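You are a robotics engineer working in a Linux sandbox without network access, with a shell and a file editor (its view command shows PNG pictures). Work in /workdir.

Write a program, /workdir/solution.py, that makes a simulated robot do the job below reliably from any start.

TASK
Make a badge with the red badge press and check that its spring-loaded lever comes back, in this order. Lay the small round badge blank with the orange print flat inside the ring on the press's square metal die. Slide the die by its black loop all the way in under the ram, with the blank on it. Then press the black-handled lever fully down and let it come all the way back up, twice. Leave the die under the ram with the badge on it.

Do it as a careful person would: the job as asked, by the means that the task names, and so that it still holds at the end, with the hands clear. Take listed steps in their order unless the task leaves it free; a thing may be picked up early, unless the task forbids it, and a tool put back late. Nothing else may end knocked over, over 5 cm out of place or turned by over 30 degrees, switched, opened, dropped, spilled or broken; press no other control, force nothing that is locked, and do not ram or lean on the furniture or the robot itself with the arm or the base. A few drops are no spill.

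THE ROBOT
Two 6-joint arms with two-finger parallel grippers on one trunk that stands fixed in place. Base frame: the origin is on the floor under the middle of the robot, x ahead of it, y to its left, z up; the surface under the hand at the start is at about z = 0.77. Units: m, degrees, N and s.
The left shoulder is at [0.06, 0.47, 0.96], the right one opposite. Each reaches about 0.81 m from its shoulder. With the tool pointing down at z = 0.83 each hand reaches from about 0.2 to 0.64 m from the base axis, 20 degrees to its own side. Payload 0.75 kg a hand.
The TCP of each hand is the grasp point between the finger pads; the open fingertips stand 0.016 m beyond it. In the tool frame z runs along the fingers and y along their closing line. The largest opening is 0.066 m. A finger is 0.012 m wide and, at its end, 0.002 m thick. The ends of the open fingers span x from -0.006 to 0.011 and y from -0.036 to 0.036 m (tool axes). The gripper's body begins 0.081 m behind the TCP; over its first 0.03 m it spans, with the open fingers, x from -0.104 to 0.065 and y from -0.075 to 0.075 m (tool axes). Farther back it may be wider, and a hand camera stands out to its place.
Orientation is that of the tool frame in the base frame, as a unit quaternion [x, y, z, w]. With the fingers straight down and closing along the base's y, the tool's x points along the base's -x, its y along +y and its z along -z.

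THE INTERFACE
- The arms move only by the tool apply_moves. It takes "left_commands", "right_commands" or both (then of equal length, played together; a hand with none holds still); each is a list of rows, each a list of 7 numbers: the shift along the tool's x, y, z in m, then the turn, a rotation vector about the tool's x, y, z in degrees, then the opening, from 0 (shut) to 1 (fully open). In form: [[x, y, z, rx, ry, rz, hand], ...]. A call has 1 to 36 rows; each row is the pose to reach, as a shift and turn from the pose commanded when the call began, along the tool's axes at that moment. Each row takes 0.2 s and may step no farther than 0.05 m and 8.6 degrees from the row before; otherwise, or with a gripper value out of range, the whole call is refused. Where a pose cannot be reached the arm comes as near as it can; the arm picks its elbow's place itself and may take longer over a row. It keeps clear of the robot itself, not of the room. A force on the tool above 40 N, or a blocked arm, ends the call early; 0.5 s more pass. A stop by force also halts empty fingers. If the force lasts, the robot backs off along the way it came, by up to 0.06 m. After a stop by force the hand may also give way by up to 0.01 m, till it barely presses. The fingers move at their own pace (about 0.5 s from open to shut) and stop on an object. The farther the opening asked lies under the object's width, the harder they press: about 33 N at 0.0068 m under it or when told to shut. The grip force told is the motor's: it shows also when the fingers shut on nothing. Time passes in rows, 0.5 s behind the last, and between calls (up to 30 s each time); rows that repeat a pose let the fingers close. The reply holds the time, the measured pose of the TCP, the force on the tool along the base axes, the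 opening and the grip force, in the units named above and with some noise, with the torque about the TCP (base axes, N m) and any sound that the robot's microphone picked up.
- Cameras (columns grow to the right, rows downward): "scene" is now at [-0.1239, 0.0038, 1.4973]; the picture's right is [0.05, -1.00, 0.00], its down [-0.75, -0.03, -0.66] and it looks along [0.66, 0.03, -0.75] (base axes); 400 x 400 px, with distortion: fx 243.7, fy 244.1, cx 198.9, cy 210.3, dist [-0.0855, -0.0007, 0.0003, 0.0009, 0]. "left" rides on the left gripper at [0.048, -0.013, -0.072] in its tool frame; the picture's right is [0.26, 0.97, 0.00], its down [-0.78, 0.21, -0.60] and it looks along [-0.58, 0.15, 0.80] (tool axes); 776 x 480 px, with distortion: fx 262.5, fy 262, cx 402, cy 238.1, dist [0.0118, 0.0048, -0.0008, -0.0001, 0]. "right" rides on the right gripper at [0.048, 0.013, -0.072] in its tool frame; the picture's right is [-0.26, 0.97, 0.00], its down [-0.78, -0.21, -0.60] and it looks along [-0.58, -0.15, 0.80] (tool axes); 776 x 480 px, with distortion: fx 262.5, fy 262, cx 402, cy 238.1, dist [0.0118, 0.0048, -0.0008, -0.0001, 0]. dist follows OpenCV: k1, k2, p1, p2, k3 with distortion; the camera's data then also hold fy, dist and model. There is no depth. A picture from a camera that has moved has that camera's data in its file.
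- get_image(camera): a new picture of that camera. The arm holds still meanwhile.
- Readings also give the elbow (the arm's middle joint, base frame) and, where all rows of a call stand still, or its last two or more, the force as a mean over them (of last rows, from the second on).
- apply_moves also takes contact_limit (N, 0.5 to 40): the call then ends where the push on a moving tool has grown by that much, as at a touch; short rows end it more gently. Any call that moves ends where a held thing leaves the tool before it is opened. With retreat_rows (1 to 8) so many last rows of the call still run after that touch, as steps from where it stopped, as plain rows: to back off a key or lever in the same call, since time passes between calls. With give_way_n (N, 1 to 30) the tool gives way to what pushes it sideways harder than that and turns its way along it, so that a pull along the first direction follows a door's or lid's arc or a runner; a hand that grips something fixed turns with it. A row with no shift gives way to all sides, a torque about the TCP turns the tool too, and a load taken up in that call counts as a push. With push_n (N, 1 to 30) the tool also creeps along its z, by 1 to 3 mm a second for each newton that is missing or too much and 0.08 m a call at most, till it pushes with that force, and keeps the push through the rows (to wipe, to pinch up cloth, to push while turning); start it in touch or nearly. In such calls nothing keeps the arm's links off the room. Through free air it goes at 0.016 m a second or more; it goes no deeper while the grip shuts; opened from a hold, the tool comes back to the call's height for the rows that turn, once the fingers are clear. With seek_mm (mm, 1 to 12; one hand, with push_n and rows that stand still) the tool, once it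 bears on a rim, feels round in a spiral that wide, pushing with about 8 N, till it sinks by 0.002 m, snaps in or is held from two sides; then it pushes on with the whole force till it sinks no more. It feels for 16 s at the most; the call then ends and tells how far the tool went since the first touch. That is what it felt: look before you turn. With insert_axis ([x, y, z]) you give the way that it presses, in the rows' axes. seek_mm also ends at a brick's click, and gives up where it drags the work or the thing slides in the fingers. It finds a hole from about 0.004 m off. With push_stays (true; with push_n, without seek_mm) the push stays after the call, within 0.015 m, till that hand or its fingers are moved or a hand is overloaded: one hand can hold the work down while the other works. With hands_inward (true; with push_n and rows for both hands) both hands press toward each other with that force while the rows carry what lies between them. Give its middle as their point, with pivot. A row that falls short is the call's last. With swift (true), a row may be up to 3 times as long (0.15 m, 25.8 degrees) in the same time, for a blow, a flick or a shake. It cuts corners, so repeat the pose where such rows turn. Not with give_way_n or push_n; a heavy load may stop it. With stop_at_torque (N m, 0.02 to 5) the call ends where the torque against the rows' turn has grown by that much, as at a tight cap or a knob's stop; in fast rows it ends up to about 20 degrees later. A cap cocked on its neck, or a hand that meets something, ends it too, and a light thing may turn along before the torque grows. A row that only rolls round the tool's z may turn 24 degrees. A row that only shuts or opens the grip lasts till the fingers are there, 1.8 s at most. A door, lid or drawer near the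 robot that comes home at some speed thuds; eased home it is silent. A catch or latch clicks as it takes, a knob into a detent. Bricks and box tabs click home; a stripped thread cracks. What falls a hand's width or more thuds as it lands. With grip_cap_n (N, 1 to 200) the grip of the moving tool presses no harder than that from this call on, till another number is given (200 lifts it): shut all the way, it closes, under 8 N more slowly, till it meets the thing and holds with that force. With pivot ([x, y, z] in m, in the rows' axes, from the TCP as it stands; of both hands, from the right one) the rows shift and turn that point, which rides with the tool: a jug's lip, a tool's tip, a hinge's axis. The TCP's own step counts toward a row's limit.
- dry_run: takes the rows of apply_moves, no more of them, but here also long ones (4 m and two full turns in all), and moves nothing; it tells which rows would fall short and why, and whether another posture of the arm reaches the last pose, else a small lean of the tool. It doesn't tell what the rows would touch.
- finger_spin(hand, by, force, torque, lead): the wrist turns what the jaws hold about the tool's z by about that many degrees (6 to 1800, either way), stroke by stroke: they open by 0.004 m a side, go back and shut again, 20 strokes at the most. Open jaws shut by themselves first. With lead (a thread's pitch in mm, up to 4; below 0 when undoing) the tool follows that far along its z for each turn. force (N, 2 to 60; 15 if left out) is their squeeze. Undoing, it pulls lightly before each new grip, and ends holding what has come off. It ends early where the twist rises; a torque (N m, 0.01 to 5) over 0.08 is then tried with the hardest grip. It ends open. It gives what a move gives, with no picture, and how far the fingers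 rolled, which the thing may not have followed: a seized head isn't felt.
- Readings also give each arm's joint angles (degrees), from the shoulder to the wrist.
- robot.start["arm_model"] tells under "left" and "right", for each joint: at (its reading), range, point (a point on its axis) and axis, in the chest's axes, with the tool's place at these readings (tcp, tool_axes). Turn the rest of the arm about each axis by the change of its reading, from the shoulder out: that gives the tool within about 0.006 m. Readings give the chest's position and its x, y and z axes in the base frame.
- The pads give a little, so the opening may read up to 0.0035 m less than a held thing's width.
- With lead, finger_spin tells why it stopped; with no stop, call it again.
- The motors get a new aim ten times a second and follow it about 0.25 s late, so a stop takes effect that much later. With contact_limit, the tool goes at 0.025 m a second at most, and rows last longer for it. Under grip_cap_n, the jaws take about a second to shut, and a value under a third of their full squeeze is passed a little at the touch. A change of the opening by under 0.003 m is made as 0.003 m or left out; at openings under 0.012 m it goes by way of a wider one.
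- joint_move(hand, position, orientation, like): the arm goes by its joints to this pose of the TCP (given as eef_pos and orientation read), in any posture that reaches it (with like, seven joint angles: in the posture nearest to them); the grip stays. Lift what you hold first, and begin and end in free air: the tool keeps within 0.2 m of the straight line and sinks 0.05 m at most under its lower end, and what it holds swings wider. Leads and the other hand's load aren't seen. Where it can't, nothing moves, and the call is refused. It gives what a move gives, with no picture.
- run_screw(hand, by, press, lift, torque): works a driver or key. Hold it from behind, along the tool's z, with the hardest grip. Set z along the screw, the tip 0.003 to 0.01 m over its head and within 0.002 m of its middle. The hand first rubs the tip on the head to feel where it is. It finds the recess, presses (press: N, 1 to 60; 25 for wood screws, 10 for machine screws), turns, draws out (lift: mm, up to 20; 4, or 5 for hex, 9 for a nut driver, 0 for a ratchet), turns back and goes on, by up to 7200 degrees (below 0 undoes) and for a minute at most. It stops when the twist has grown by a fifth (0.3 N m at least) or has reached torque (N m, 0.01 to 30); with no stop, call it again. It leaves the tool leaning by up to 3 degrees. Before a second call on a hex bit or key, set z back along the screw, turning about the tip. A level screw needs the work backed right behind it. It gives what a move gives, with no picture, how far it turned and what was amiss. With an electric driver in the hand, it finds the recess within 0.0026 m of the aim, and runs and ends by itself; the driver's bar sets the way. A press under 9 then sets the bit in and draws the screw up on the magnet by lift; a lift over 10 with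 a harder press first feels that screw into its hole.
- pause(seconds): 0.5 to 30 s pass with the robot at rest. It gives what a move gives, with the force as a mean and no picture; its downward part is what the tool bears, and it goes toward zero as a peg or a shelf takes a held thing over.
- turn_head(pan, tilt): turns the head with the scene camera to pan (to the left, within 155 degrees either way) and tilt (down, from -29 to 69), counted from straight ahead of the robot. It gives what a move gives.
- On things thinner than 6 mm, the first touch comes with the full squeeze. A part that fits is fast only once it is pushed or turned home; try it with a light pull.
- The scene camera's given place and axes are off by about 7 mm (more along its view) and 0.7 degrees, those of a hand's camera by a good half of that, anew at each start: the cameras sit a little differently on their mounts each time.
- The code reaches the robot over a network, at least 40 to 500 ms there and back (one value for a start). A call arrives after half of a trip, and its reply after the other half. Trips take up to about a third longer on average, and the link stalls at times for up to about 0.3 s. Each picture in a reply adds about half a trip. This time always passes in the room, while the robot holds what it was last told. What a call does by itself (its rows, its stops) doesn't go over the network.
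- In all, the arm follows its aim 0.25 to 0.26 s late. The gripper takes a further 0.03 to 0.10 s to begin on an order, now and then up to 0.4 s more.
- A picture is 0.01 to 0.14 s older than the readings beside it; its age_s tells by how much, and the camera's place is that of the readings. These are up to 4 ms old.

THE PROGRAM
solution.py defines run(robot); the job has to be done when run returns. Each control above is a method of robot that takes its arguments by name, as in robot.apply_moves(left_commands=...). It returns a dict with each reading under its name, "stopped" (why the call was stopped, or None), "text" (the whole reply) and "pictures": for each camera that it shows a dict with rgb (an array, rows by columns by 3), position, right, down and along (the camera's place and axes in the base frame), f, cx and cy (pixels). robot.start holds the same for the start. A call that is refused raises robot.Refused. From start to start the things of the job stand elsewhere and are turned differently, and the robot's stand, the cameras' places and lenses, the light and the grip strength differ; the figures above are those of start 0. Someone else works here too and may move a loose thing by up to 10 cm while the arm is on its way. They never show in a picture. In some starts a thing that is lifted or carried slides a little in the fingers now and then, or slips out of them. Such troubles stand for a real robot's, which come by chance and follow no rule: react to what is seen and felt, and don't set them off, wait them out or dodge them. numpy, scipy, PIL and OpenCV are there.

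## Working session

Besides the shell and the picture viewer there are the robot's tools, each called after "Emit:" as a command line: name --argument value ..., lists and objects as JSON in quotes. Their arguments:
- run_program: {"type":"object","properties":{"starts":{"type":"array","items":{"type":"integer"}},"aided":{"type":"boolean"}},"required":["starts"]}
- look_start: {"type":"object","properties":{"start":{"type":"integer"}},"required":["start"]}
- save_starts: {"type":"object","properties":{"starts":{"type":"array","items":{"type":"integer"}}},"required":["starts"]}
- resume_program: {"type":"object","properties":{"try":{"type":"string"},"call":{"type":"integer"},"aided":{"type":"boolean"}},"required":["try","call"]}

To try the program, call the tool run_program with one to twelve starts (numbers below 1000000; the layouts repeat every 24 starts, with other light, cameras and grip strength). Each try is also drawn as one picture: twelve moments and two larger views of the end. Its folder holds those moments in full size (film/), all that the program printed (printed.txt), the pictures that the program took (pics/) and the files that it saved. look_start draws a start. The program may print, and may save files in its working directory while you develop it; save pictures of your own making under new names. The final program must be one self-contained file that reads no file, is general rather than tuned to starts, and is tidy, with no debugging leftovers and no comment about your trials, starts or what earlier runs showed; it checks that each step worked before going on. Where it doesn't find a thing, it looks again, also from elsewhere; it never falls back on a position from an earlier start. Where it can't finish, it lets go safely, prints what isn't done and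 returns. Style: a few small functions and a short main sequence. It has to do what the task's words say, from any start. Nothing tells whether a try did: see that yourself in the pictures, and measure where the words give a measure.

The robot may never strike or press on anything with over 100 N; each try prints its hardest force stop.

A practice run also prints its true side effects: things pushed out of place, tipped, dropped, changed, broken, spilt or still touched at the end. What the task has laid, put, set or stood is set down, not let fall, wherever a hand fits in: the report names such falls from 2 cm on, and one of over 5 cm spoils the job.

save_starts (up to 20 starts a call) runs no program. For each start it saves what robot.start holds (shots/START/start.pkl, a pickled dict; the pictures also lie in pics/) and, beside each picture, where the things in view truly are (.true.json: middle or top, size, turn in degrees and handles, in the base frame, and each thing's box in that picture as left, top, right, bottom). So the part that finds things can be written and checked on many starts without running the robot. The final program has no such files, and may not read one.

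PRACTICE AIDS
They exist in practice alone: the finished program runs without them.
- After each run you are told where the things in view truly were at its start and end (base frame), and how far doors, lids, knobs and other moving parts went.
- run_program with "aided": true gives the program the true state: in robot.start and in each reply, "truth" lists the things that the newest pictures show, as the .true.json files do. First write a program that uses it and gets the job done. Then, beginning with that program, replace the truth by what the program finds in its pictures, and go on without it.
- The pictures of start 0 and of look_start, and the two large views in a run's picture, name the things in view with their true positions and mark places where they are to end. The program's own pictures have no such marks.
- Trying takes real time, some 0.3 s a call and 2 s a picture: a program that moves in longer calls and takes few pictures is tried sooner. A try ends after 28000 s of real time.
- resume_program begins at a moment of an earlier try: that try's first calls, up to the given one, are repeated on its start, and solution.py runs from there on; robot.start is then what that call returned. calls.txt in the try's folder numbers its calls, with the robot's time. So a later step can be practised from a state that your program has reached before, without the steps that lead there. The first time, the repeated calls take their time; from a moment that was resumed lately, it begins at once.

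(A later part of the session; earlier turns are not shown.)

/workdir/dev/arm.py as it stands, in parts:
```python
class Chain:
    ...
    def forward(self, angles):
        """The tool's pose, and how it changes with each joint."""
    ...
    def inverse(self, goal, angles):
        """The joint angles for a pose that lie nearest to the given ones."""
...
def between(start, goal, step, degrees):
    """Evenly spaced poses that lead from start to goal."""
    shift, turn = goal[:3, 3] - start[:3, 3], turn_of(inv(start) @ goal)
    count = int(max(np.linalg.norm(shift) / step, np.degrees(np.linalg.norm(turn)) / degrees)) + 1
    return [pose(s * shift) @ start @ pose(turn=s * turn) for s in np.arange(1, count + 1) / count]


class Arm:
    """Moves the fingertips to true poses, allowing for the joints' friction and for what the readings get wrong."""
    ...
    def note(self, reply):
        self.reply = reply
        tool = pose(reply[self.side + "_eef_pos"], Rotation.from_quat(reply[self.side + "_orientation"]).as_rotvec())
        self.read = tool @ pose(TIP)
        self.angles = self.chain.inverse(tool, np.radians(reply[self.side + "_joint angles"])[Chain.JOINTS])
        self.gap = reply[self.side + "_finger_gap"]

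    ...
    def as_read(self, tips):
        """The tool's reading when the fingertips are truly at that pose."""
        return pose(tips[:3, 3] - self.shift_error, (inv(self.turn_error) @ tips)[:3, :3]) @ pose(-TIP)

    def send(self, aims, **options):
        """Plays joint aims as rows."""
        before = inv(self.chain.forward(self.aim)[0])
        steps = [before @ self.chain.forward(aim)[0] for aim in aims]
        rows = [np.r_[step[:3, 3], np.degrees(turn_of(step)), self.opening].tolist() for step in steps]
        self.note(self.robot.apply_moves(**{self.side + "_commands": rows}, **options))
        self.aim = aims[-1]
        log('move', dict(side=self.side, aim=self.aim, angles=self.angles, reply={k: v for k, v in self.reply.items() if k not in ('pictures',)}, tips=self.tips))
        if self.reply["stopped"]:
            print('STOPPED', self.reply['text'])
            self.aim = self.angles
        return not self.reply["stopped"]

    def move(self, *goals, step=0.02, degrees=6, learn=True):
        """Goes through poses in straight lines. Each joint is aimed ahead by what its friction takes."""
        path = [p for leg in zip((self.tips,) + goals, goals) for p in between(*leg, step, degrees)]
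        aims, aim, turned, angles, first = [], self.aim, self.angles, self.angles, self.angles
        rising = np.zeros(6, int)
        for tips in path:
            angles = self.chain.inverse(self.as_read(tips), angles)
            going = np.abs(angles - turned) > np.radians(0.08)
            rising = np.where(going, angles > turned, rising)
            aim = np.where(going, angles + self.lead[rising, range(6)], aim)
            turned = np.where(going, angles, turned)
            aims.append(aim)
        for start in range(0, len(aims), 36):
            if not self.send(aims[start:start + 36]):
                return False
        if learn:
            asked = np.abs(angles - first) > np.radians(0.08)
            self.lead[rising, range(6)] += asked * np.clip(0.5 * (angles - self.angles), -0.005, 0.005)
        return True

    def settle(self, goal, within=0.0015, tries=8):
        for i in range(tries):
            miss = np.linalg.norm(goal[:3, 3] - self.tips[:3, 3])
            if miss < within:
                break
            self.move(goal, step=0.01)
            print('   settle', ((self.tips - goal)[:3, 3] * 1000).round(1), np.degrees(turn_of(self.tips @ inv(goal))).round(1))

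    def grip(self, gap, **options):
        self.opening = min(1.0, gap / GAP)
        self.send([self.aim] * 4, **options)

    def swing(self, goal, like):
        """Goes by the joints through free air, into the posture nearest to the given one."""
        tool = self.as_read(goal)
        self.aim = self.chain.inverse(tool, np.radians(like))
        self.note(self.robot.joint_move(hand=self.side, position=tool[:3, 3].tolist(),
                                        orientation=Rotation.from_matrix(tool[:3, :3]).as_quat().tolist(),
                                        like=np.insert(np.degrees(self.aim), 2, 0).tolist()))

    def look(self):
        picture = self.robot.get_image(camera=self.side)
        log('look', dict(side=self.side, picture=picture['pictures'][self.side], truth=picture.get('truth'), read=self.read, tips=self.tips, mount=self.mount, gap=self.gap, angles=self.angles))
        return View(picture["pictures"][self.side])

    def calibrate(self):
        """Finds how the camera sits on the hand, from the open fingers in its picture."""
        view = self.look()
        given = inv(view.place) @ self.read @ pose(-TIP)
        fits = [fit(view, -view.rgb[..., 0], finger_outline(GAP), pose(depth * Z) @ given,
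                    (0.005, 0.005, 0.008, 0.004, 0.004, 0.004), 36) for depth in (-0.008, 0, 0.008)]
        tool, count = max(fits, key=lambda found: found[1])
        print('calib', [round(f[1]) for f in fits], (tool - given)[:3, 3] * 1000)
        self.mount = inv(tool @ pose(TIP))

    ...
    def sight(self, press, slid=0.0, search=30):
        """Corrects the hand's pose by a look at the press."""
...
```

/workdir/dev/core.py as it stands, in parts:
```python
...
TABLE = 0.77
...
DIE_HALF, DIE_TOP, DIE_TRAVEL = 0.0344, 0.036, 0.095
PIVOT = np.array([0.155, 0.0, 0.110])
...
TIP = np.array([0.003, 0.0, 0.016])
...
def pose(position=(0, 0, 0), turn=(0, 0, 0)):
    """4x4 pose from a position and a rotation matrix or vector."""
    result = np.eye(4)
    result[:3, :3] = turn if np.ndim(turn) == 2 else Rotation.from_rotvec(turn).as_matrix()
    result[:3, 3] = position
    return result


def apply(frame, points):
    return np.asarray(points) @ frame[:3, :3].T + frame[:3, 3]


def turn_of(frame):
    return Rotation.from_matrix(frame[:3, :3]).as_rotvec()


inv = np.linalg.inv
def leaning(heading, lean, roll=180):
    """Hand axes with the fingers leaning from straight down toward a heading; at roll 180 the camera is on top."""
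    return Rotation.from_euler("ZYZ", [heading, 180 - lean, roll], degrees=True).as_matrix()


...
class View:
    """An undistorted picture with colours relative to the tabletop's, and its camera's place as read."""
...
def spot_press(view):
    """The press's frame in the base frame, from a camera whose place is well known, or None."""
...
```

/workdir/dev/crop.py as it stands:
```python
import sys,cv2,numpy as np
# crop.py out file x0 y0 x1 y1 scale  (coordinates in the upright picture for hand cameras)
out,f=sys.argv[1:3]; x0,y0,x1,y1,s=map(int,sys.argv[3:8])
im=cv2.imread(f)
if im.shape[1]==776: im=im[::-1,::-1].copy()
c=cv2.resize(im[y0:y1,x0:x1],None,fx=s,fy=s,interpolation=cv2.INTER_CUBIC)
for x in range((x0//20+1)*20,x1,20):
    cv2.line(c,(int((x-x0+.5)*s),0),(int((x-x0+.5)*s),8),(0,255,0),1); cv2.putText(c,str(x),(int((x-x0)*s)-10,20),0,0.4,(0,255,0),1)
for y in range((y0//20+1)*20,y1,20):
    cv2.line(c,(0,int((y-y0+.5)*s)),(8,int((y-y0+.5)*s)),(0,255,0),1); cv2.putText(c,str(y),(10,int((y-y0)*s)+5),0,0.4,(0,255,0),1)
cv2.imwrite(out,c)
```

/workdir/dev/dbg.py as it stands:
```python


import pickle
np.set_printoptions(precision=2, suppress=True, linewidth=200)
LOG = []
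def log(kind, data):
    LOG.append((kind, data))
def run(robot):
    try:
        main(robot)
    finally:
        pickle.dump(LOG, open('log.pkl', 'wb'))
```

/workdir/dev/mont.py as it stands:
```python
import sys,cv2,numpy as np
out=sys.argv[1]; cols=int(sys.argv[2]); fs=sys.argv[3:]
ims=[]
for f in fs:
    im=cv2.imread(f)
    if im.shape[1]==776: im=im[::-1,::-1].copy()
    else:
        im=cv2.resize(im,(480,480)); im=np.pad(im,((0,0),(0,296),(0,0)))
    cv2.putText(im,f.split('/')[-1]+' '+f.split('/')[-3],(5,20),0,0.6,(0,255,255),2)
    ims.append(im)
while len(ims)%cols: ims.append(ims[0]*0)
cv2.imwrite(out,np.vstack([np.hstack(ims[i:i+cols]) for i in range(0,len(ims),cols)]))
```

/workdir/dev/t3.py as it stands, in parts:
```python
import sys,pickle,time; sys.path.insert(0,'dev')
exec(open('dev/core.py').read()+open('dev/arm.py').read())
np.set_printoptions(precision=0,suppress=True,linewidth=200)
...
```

View /workdir/m.png

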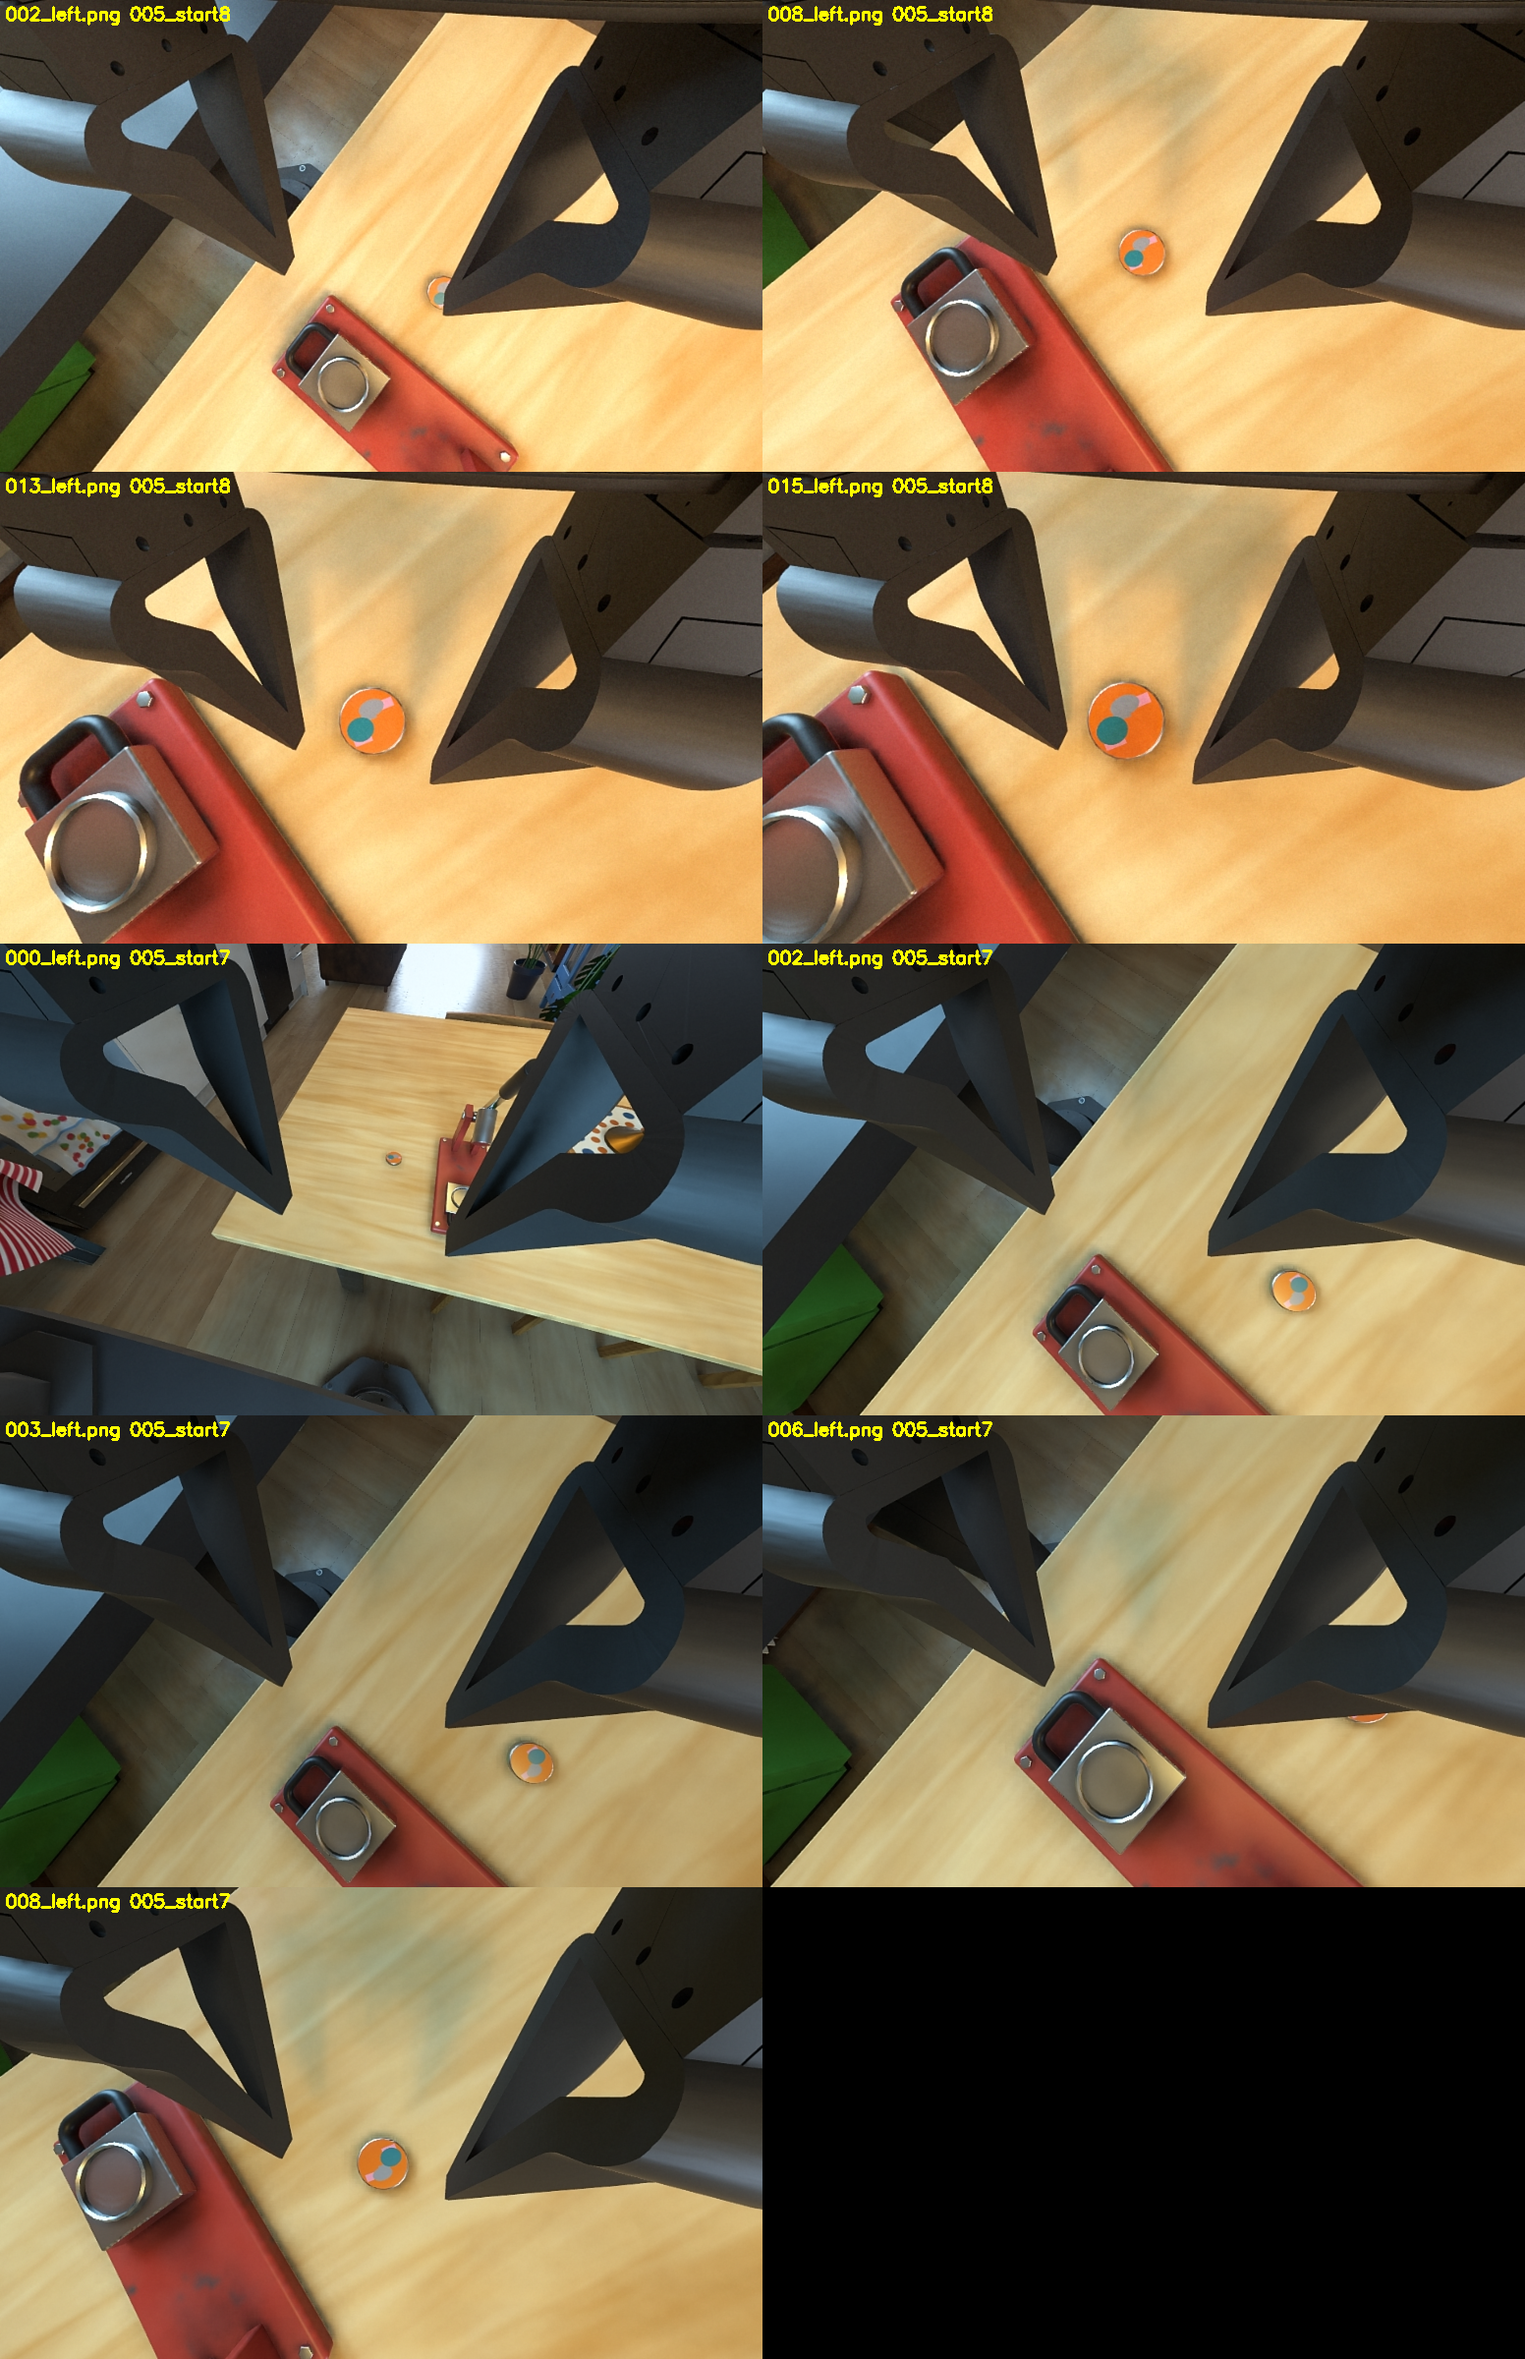

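View /workdir/c1.png

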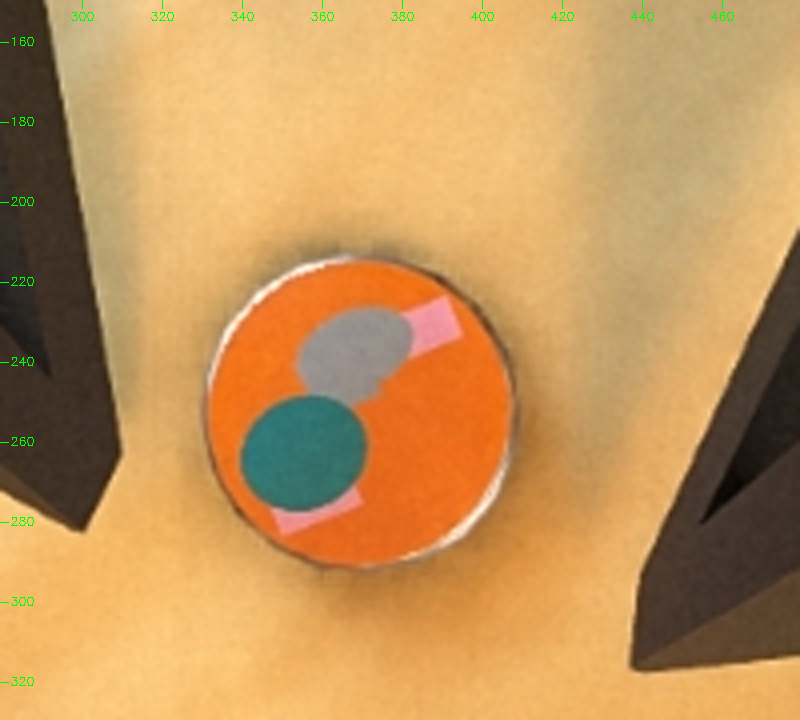

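```bash
cd /workdir; python - <<'E'
s=open('dev/arm.py').read()
a=s.index("    def send(self"); b=s.index("    def settle(")
s=s[:a]+'''    def send(self, aims, **options):
        """Plays joint aims as rows. False if the robot stopped them."""
        counts = [int(np.abs(np.degrees(b - a)).sum() / 8 + np.abs(np.degrees(b - a))[:3].max() / 6) + 1
                  for a, b in zip([self.aim] + aims, aims)]
        aims = [aim for a, b, n in zip([self.aim] + aims, aims, counts) for aim in np.linspace(a, b, n + 1)[1:]]
        for start in range(0, len(aims), 36):
            before = inv(self.chain.forward(self.aim)[0])
            steps = [before @ self.chain.forward(aim)[0] for aim in aims[start:start + 36]]
            rows = [np.r_[step[:3, 3], np.degrees(turn_of(step)), self.opening].tolist() for step in steps]
            self.note(self.robot.apply_moves(**{self.side + "_commands": rows}, **options))
            self.aim = self.angles if self.reply["stopped"] else aims[start:start + 36][-1]
            log('move', dict(side=self.side, aim=self.aim, angles=self.angles, reply={k: v for k, v in self.reply.items() if k not in ('pictures',)}, tips=self.tips))
            if self.reply["stopped"]:
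                print('STOPPED', self.reply['text'])
                return False
        return True

    def follow(self, path, learn=False):
        """Goes along close poses. Each joint is aimed ahead by what its friction takes."""
        aims, aim, turned, angles, first = [], self.aim, self.angles, self.angles, self.angles
        rising = np.zeros(6, int)
        for tips in path:
            angles = self.chain.inverse(self.as_read(tips), angles)
            going = np.abs(angles - turned) > np.radians(0.08)
            rising = np.where(going, angles > turned, rising)
            aim = np.where(going, angles + self.lead[rising, range(6)], aim)
            turned = np.where(going, angles, turned)
            aims.append(aim)
        done = self.send(aims)
        if done and learn:
            asked = np.abs(angles - first) > np.radians(0.08)
            self.lead[rising, range(6)] += asked * np.clip(0.5 * (angles - self.angles), -0.005, 0.005)
        return done

    def move(self, *goals, step=0.02, learn=True):
        """Goes through poses in straight lines."""
        return self.follow([p for leg in zip((self.tips,) + goals, goals) for p in between(*leg, step, 6)], learn)

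'''+s[b:]
s=s.replace("print('calib', [round(f[1]) for f in fits], (tool - given)[:3, 3] * 1000)","print('calib', [round(f[1]) for f in fits], (apply(tool,TIP) - apply(given,TIP)) * 1000)")
open('dev/arm.py','w').write(s)
E
cat > dev/exp.py <<'E'


def bearing(p):
    return np.degrees(np.arctan2(p[1] - 0.47, p[0] - 0.06))

def tr(arm):
    T = arm.reply['truth']
    die = np.array([t for t in T if 'top' in t][0]['top'])
    slid = [t for t in T if t.get('moves') == 'slides'][0]['now']
    lev = [t['now'] for t in T if t.get('moves') == 'turns']
    b = [t for t in T if t['name'] == 'badge blank']
    return dict(slid=slid, lever=lev and lev[0], blank=b and (np.array(b[0]['centre']) - die + [slid, 0, DIE_TOP]) * 1000, tilt=b and b[0]['tilt'])

def show(arm, press, tag):
    print(tag, tr(arm), 'tips', apply(inv(press), arm.tips[:3, 3]) * 1000, 'F', arm.reply['left_ft_force'], 'gap', arm.gap, arm.reply['left_grasp_force'], 'dq', np.degrees(arm.angles - arm.aim))

def main(robot):
    press = spot_press(View(robot.start['pictures']['scene']))
    arm = Arm(robot, 'left')
    ring = apply(press, [0, 0, DIE_TOP])
    Rr = leaning(bearing(ring) - 15, 34)
    like = (45, 25, 75, 10, 45, 160)
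    arm.calibrate()
    arm.swing(pose(apply(press, [-0.03, 0.10, 0.16]), Rr), like)
    arm.sight(press, search=50)
    robot.get_image(camera='scene'); arm.grip(0.056)
    blank = apply(press, tr(arm)['blank'] / 1000); blank[2] = TABLE
    Rb = leaning(bearing(blank) - 15, 34)
    arm.move(pose(blank + 0.08 * Z, Rb)); arm.sight(press)
    blank = apply(press, tr(arm)['blank'] / 1000); blank[2] = TABLE
    arm.settle(pose(blank + 0.025 * Z, Rb)); arm.look()
    arm.move(pose(blank + 0.003 * Z, Rb), step=0.008); arm.look(); show(arm, press, 'down')
    arm.grip(0, grip_cap_n=15); arm.grip(0); arm.look(); show(arm, press, 'gripped')
    arm.move(pose(blank + 0.06 * Z, Rb), pose(ring + 0.028 * Z, Rr)); arm.sight(press); show(arm, press, 'carried')
    arm.settle(pose(ring + 0.016 * Z, Rr)); arm.sight(press)
    arm.move(pose(ring + 0.007 * Z, Rr), step=0.005); arm.sight(press); show(arm, press, 'over ring')
    arm.grip(0.048); show(arm, press, 'released'); arm.sight(press)
    arm.move(pose(ring + 0.05 * Z, Rr)); arm.sight(press); show(arm, press, 'lifted')
    arm.grip(0.026)
    def loop(s, up=0.0):
        return press @ pose((-0.063 + s, 0, 0.028), -np.radians(22) * Y) @ pose((0, -0.002, up - 0.002), leaning(-90, 38))
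    arm.move(loop(0, 0.06)); arm.sight(press)
    arm.settle(loop(0, 0.02)); arm.sight(press)
    arm.move(loop(0), step=0.008); arm.sight(press); show(arm, press, 'at loop')
    arm.grip(0, grip_cap_n=10); arm.grip(0); show(arm, press, 'pinched')
    for s in (0.05, 0.095, 0.102):
        arm.move(loop(s), step=0.008, learn=False); show(arm, press, 'slide'); arm.sight(press, tr(arm)['slid'])
    arm.grip(0.026); show(arm, press, 'let go')
    arm.move(loop(0.095, 0.03), loop(0.03, 0.07)); show(arm, press, 'off'); arm.sight(press, tr(arm)['slid'])
    arm.grip(0.012)
    def lever(th, up=0.0):
        lean = np.interp(th, (-3, 57), (60, 100))
        return press @ pose(PIVOT, np.radians(th) * Y) @ pose((-0.195, 0, 0.018 + up), leaning(-70, lean)) @ pose(0.03 * Z)
    top = lever(57, 0.025)
    arm.move(pose((-0.03, 0.10, 0)) @ pose(arm.tips[:3, 3] + 0.08 * Z, arm.tips[:3, :3]), pose((-0.04, 0.09, 0)) @ top); arm.look(); print(np.degrees(arm.angles))
    arm.move(top); arm.look(); robot.get_image(camera='scene'); show(arm, press, 'top'); print(np.degrees(arm.angles))
    th = 64
    for nxt in (57, 45, 30, 15, 5, -3, -7, -11, -15):
        if not arm.follow([lever(t) for t in np.linspace(th, nxt, int((th - nxt) / 3) + 2)[1:]]): break
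        th = nxt
        show(arm, press, 'lever %d' % th); arm.look()
        if tr(arm)['lever'] > 59.5: break
    robot.get_image(camera='scene')
    arm.follow([lever(t) for t in np.arange(th, 66, 3)]); show(arm, press, 'up'); arm.look()
    arm.move(pose((-0.04, 0.12, 0)) @ top); show(arm, press, 'end'); arm.look()
E
cat dev/core.py dev/arm.py dev/exp.py dev/dbg.py > solution.py; python -c "import solution"
```

```text
(no output)
```

Emit:
run_program --starts '[8]' --aided true

```text
start 8: the program ran to its end; ended at 119 s after 72 calls; force stops 2, the hardest at 40 N; side effects: none; picture: runs/006_start8/film.png
truly, at the start (base frame, m): badge blank middle [0.501, 0.136, 0.774], turned -107.0 degrees; badge die top [0.47, 0.0, 0.806], turned -90.0 degrees; badge die middle [0.464, 0.0, 0.798], slid to 0.0 (shut 0.0, open 0.095); badge press lever middle [0.559, 0.0, 0.955], turned to -0.0 degrees (shut 0.0, open 60.0)
truly, at the end (base frame, m): badge blank middle [0.566, -0.002, 0.811], turned -119.0 degrees; badge die top [0.564, 0.0, 0.806], turned -90.0 degrees; badge die middle [0.558, 0.0, 0.798], slid to 0.0935 (shut 0.0, open 0.095); badge press lever middle [0.559, 0.0, 0.955], turned to -0.0 degrees (shut 0.0, open 60.0); badge press middle [0.525, 0.0, 0.832], turned -90.0 degrees; taper candle middle [0.715, -0.293, 1.103], turned 90.0 degrees
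truly, parts that move: badge die slides from 0 (shut) to 95 (open) mm: 0 at the start, 0 to 95 on the way, 93.5 at the end; badge press lever turns from 0 (shut) to 60 (open) degrees: -0 at the start, -0 to 56.6 on the way, -0 at the end
, 34.9] gap 0.0115 0.0 dq [-0.03 -4.17 -0.89  0.63  0.72  1.6 ]
STOPPED time_s: 108.4
left_eef_pos: [0.4406, -0.0214, 0.9133]
left_orientation: [0.651, -0.481, 0.521, 0.271]
left_ft_force: [-2.4, 4.7, 1.6]
left_wrist_torque: [-0.15, 0.14, -0.17]
left_finger_gap: 0.0111
left_grasp_force: 0.0
left_joint angles: [47.2, 33.5, 0.0, 98.8, 144.4, 28.2, 17.9]
left_elbow: [0.2061, 0.3121, 1.177]
right_eef_pos: [0.275, -0.095, 1.1637]
right_orientation: [-0.001, 1.0, -0.006, -0.003]
right_ft_force: [-0.5, 0.2, 0.4]
right_wrist_torque: [-0.01, 0.01, -0.02]
right_finger_gap: 0.0659
right_grasp_force: 0.1
right_joint angles: [60.2, 24.3, 0.0, 34.7, 0.0, 121.8, 60.0]
right_elbow: [0.148, -0.316, 1.209]
left joints allow a turn about the tool's z of: [190.0, -150.0]
chest position: [-0.0001, 0.0001, 0.96]
chest axes: [[1.0, -0.0001, 0.0001], [0.0001, 1.0, 0.0], [-0.0001, 0.0, 1.0]]
head pan, tilt: [-7.0, 37.2]
stops so far: 1, the hardest at 40 N
stopped in row 2 (left hand): the force on the tool passed its limit at 40 N (the readings are from after the stop); the commanded pose is now the measured one
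STOPPED time_s: 110.9
left_eef_pos: [0.4388, -0.0202, 0.9113]
left_orientation: [0.663, -0.487, 0.498, 0.273]
left_ft_force: [-1.3, 1.3, 2.2]
left_wrist_torque: [0.53, 0.19, 0.06]
left_finger_gap: 0.0115
left_grasp_force: 0.1
left_joint angles: [47.0, 33.0, 0.0, 98.1, 137.6, 25.5, 25.3]
left_elbow: [0.2062, 0.314, 1.1788]
right_eef_pos: [0.275, -0.0949, 1.1637]
right_orientation: [-0.002, 1.0, -0.006, -0.003]
right_ft_force: [-0.1, -0.4, 0.2]
right_wrist_torque: [0.02, 0.0, 0.02]
right_finger_gap: 0.0659
right_grasp_force: 0.1
right_joint angles: [60.2, 24.3, 0.0, 34.7, 0.0, 121.8, 60.0]
right_elbow: [0.148, -0.316, 1.209]
left joints allow a turn about the tool's z of: [200.0, -150.0]
chest position: [-0.0002, 0.0002, 0.96]
chest axes: [[1.0, 0.0, 0.0001], [0.0, 1.0, -0.0001], [-0.0001, 0.0001, 1.0]]
head pan, tilt: [-7.0, 37.2]
stops so far: 2, the hardest at 40 N
stopped in row 8 (left hand): the force on the tool passed its limit at 40 N (the readings are from after the stop); the commanded pose is now the measured one
up {'slid': 0.0937, 'lever': 55.5, 'blank': array([95.7, -2. , 41. ]), 'tilt': 1} tips [-24.43 -35.82 138.1 ] F [-1.3, 1.3, 2.2] gap 0.0115 0.1 dq [0. 0. 0. 0. 0. 0.]
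end {'slid': 0.0935, 'lever': -0.0, 'blank': array([95.5, -2. , 41. ]), 'tilt': 0} tips [ 52.2   93.67 304.12] F [-1.5, -0.7, -8.8] gap 0.0115 0.0 dq [ 0.18  1.21  1.28  1.12 -0.21 -1.07]
```

```bash
cd /workdir; grep -v -E "^(left|right|chest|head|time_s)" runs/006_start8/printed.txt | cut -c1-260; ls runs/006_start8/pics/*.png | xargs -n1 basename | tr '\n' ' '
```

```text
calib [67, 67, 67] [ 0.47 -3.62  8.88]
sight 133 tips [-10.71  89.34 157.  ] jump [ 20.9 -10.3  -1.2] shift [ 20.9 -10.3  -1.2] turn [ 0.4 -1.2 -1.4]
sight 75 tips [ 31.65 132.54  83.99] jump [-0.6 -2.8  0.6] shift [ 20.4 -13.2  -0.6] turn [ 0.6 -1.1 -1.6]
   settle [0.  0.4 0.3] [-0.3  0.   0.1]
down {'slid': 0.0, 'lever': -0.0, 'blank': array([ 31., 136.,   4.]), 'tilt': 0} tips [ 30.32 136.07   3.36] F [-7.5, 6.9, 7.5] gap 0.0559 0.0 dq [-0.05  0.03  0.76 -0.18  0.15  0.41]
gripped {'slid': 0.0, 'lever': -0.0, 'blank': array([ 31., 135.,   4.]), 'tilt': 0} tips [ 30.47 133.5    3.73] F [-3.6, 1.7, 6.3] gap 0.0366 13.0 dq [ 0.16  0.15  0.61  0.64 -0.1  -0.45]
sight 105 tips [-1.64  3.89 60.5 ] jump [0.2 2.1 1.1] shift [ 20.6 -11.    0.5] turn [ 0.3 -1.2 -1.6]
carried {'slid': 0.0, 'lever': -0.0, 'blank': array([-1.,  3., 59.]), 'tilt': 1} tips [-1.64  3.89 60.5 ] F [-15.4, 16.6, 1.2] gap 0.0366 13.3 dq [-0.09  0.2   1.3   0.23 -0.67 -0.24]
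   settle [-0.3 -0.4 -0.8] [0.1 0.1 0.2]
sight 97 tips [-0.38 -0.75 51.24] jump [-0.1 -0.4  0.1] shift [ 20.5 -11.4   0.5] turn [ 0.4 -1.2 -1.6]
sight 86 tips [ 0.36 -0.92 43.38] jump [-0.4  0.4  0.4] shift [ 20.1 -11.    0.9] turn [ 0.3 -1.3 -1.6]
over ring {'slid': 0.0, 'lever': -0.0, 'blank': array([ 1., -2., 42.]), 'tilt': 1} tips [ 0.36 -0.92 43.38] F [3.7, -4.8, 5.9] gap 0.0366 13.6 dq [ 0.26  0.44 -0.41 -0.76  0.38  0.9 ]
released {'slid': 0.0003, 'lever': -0.0, 'blank': array([ 1.3, -2. , 42. ]), 'tilt': 0} tips [ 0.87  0.11 43.36] F [1.1, 0.5, 0.5] gap 0.0392 0.0 dq [ 0.15  0.4  -0.36 -0.79  0.47  1.09]
sight 86 tips [ 0.7 -0.2 43.2] jump [-0.2 -0.3 -0.2] shift [ 20.  -11.3   0.7] turn [ 0.3 -1.4 -1.6]
sight 111 tips [-0.2   3.52 77.13] jump [ 0.7  0.3 -0.3] shift [ 20.6 -11.    0.5] turn [ 0.4 -1.3 -1.6]
lifted {'slid': 0.0, 'lever': -0.0, 'blank': array([ 1., -2., 41.]), 'tilt': 0} tips [-0.2   3.52 77.13] F [-3.2, 1.9, -9.3] gap 0.0485 0.2 dq [-0.08  2.85  1.    0.19 -0.15 -0.01]
sight 133 tips [-83.38  -0.73  80.39] jump [ 0.7  0.8 -0.7] shift [ 21.3 -10.2  -0.2] turn [ 0.8 -1.4 -1.4]
   settle [1.7 0.1 1.4] [-0.2 -0.2  0.4]
   settle [ 0.7 -0.6  0.8] [-0.1 -0.1 -0.1]
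sight 120 tips [-69.07  -2.17  45.36] jump [-0.1  0.5 -0.1] shift [21.2 -9.7 -0.4] turn [ 0.6 -1.3 -1.3]
sight 105 tips [-62.19  -2.57  27.14] jump [-0.   0.4 -0. ] shift [21.2 -9.4 -0.4] turn [ 0.6 -1.3 -1.3]
at loop {'slid': 0.0, 'lever': -0.0, 'blank': array([ 1., -2., 41.]), 'tilt': 0} tips [-62.19  -2.57  27.14] F [-8.6, 9.5, 9.6] gap 0.0255 0.1 dq [ 0.22  0.27  0.86  0.66  0.2  -0.59]
pinched {'slid': 0.0006, 'lever': -0.0, 'blank': array([ 1.6, -2. , 42. ]), 'tilt': 0} tips [-59.01  -1.95  27.77] F [-5.1, 7.8, 6.9] gap 0.01 11.3 dq [-0.05  0.37  0.56  0.24  0.22  0.1 ]
slide {'slid': 0.0486, 'lever': -0.0, 'blank': array([49.6, -2. , 42. ]), 'tilt': 0} tips [-11.29  -1.21  27.44] F [-14.4, 13.5, 7.9] gap 0.01 12.2 dq [ 0.05  0.12  1.04  0.98 -0.26 -0.35]
sight 123 tips [-11.96  -1.89  28.22] jump [-0.7 -0.7  0.8] shift [ 20.5 -10.1   0.4] turn [ 0.8 -1.1 -1.4]
slide {'slid': 0.0933, 'lever': -0.0, 'blank': array([94.3, -2. , 42. ]), 'tilt': 0} tips [33.02 -1.19 28.09] F [-16.4, 13.9, 7.2] gap 0.01 11.8 dq [ 0.13 -0.05  1.22  0.59 -0.38  0.05]
sight 101 tips [32.44 -2.   28.44] jump [-0.6 -0.8  0.4] shift [ 19.9 -10.9   0.8] turn [ 1.2 -1.1 -1.5]
slide {'slid': 0.095, 'lever': -0.0, 'blank': array([96., -2., 42.]), 'tilt': 0} tips [35.02 -4.15 26.42] F [-21.0, 15.1, 10.2] gap 0.0104 9.1 dq [ 0.51  0.1   1.01 -0.13  0.35  0.46]
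sight 96 tips [34.77 -3.91 26.7 ] jump [-0.2  0.2  0.3] shift [ 19.7 -10.6   1.1] turn [ 1.3 -1.1 -1.4]
let go {'slid': 0.095, 'lever': -0.0, 'blank': array([96., -2., 42.]), 'tilt': 0} tips [38.41 -2.94 29.82] F [-0.2, 0.7, 1.1] gap 0.0259 0.0 dq [ 0.24 -0.06  0.95  0.53  0.09 -0.09]
off {'slid': 0.095, 'lever': -0.0, 'blank': array([96., -2., 42.]), 'tilt': 0} tips [-59.57  -0.65  89.8 ] F [14.4, -13.7, -7.3] gap 0.0263 0.1 dq [-0.25  2.48  0.05  0.33  0.49 -0.58]
sight 113 tips [-57.92  -0.43  88.43] jump [ 1.7  0.2 -1.4] shift [ 21.3 -10.4  -0.3] turn [ 1.  -1.4 -1.3]
[ 28.2   21.59  91.61 100.16  41.43 121.47]
top {'slid': 0.095, 'lever': -0.0, 'blank': array([96., -2., 42.]), 'tilt': 0} tips [ 93.74 -27.17 289.89] F [-19.0, 14.2, -1.3] gap 0.0115 0.1 dq [-0.3   0.2   0.95 -0.64  0.52 -0.07]
[ 34.91  37.15  65.17  88.77  34.21 138.31]
lever 57 {'slid': 0.095, 'lever': 5.1, 'blank': array([96., -2., 42.]), 'tilt': 0} tips [ 77.83 -24.85 278.41] F [20.9, -13.3, -0.5] gap 0.0118 0.1 dq [-0.66  2.6  -0.3  -0.17  0.35  0.56]
lever 45 {'slid': 0.095, 'lever': 16.0, 'blank': array([96., -2., 42.]), 'tilt': 0} tips [ 42.64 -25.44 256.66] F [20.3, -13.4, -1.7] gap 0.0115 0.1 dq [-0.62  2.47 -0.22  0.49 -0.54  0.06]
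lever 30 {'slid': 0.095, 'lever': 29.4, 'blank': array([96., -2., 42.]), 'tilt': 0} tips [  6.36 -25.24 220.74] F [18.8, -10.9, -2.3] gap 0.0115 0.1 dq [-0.66  2.07 -0.22  0.19  0.25  0.54]
lever 15 {'slid': 0.095, 'lever': 43.1, 'blank': array([96., -2., 42.]), 'tilt': 0} tips [-16.99 -25.93 175.98] F [7.7, -4.6, 8.3] gap 0.0115 0.1 dq [-0.6  -0.28 -0.4   0.5   0.48 -0.02]
lever 5 {'slid': 0.095, 'lever': 51.7, 'blank': array([96., -2., 42.]), 'tilt': 0} tips [-24.75 -26.49 146.12] F [9.0, -6.5, 8.9] gap 0.0118 0.5 dq [-0.42 -0.73 -0.48  0.67  0.24 -0.68]
lever -3 {'slid': 0.095, 'lever': 56.2, 'blank': array([97., -2., 41.]), 'tilt': 0} tips [-25.72 -27.76 129.96] F [-0.3, 4.2, 17.9] gap 0.0115 0.1 dq [-0.4  -1.77 -0.71 -0.11  0.43  1.66]
lever -7 {'slid': 0.095, 'lever': 56.4, 'blank': array([97., -2., 41.]), 'tilt': 0} tips [-24.54 -30.84 132.65] F [-2.1, 5.7, 25.5] gap 0.0115 0.1 dq [-0.26 -3.04 -0.68  0.65  0.19  1.05]
lever -11 {'slid': 0.095, 'lever': 56.6, 'blank': array([97., -2., 41.]), 'tilt': 0} tips [-22.83 -35.29 135.48] F [-7.6, 10.6, 34.9] gap 0.0115 0.0 dq [-0.03 -4.17 -0.89  0.63  0.72  1.6 ]
STOPPED time_s: 108.4
stops so far: 1, the hardest at 40 N
stopped in row 2 (left hand): the force on the tool passed its limit at 40 N (the readings are from after the stop); the commanded pose is now the measured one
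STOPPED time_s: 110.9
stops so far: 2, the hardest at 40 N
stopped in row 8 (left hand): the force on the tool passed its limit at 40 N (the readings are from after the stop); the commanded pose is now the measured one
up {'slid': 0.0937, 'lever': 55.5, 'blank': array([95.7, -2. , 41. ]), 'tilt': 1} tips [-24.43 -35.82 138.1 ] F [-1.3, 1.3, 2.2] gap 0.0115 0.1 dq [0. 0. 0. 0. 0. 0.]
end {'slid': 0.0935, 'lever': -0.0, 'blank': array([95.5, -2. , 41. ]), 'tilt': 0} tips [ 52.2   93.67 304.12] F [-1.5, -0.7, -8.8] gap 0.0115 0.0 dq [ 0.18  1.21  1.28  1.12 -0.21 -1.07]
000_left.png 000_right.png 000_scene.png 001_left.png 003_left.png 004_scene.png 007_left.png 010_left.png 012_left.png 016_left.png 019_left.png 021_left.png 023_left.png 026_left.png 028_left.png 032_left.png 035_left.png 038_left.png 043_left.png 045_left.png 048_left.png 052_left.png 057_left.png 060_left.png 061_scene.png 063_left.png 066_left.png 068_left.png 070_left.png 073_left.png 075_left.png 077_left.png 080_left.png 082_scene.png 084_left.png 087_left.png 
```

View /workdir/runs/006_start8/film.png

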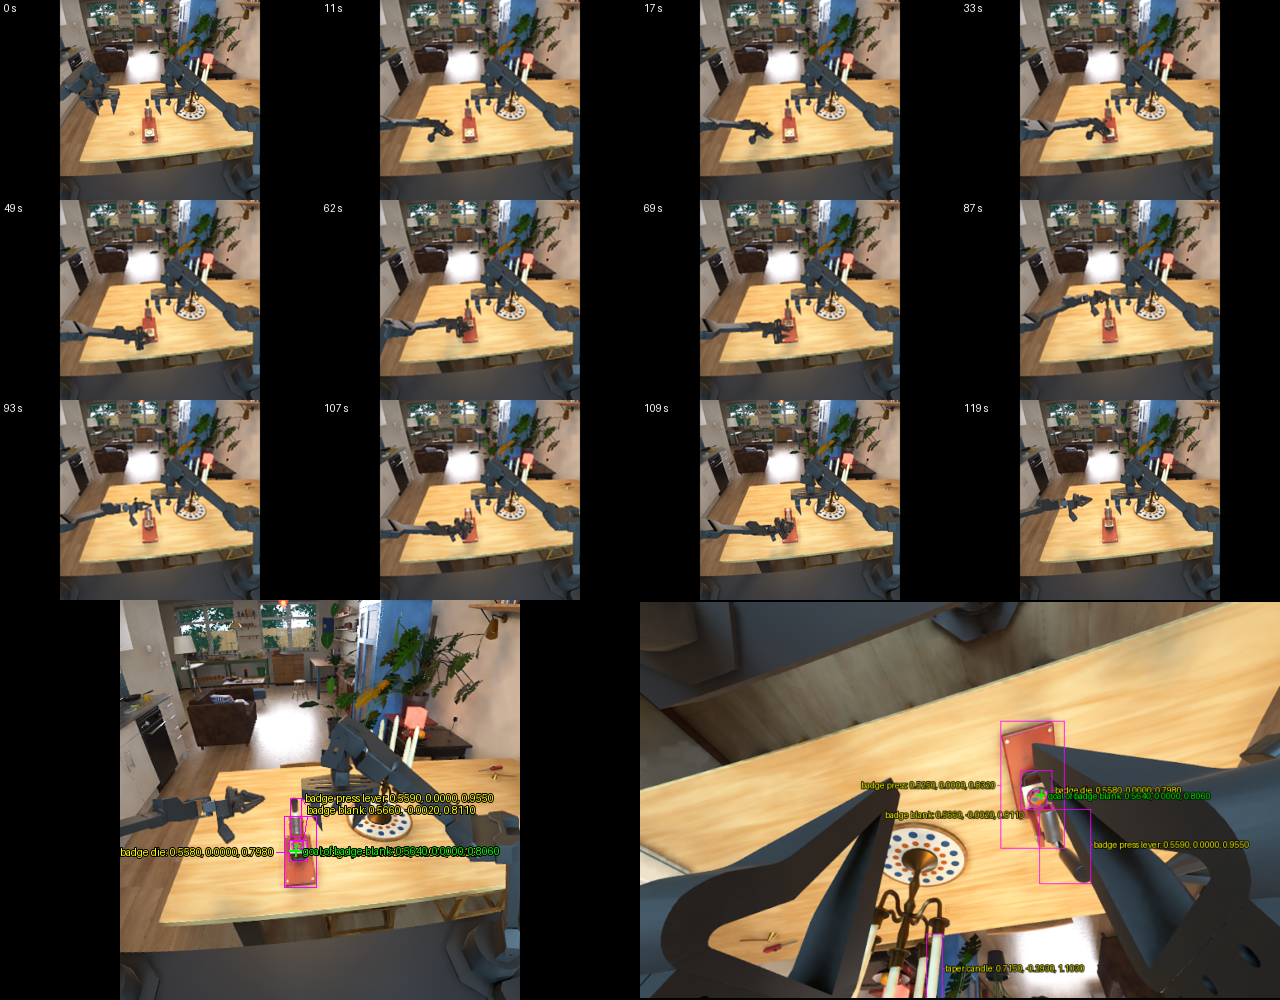

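```bash
cd /workdir; python dev/mont.py m.png 2 runs/006_start8/pics/{028,038,048,060,070,075}_left.png; python dev/crop.py c1.png runs/006_start8/pics/082_scene.png 130 190 230 300 7
```

```text
(no output)
```

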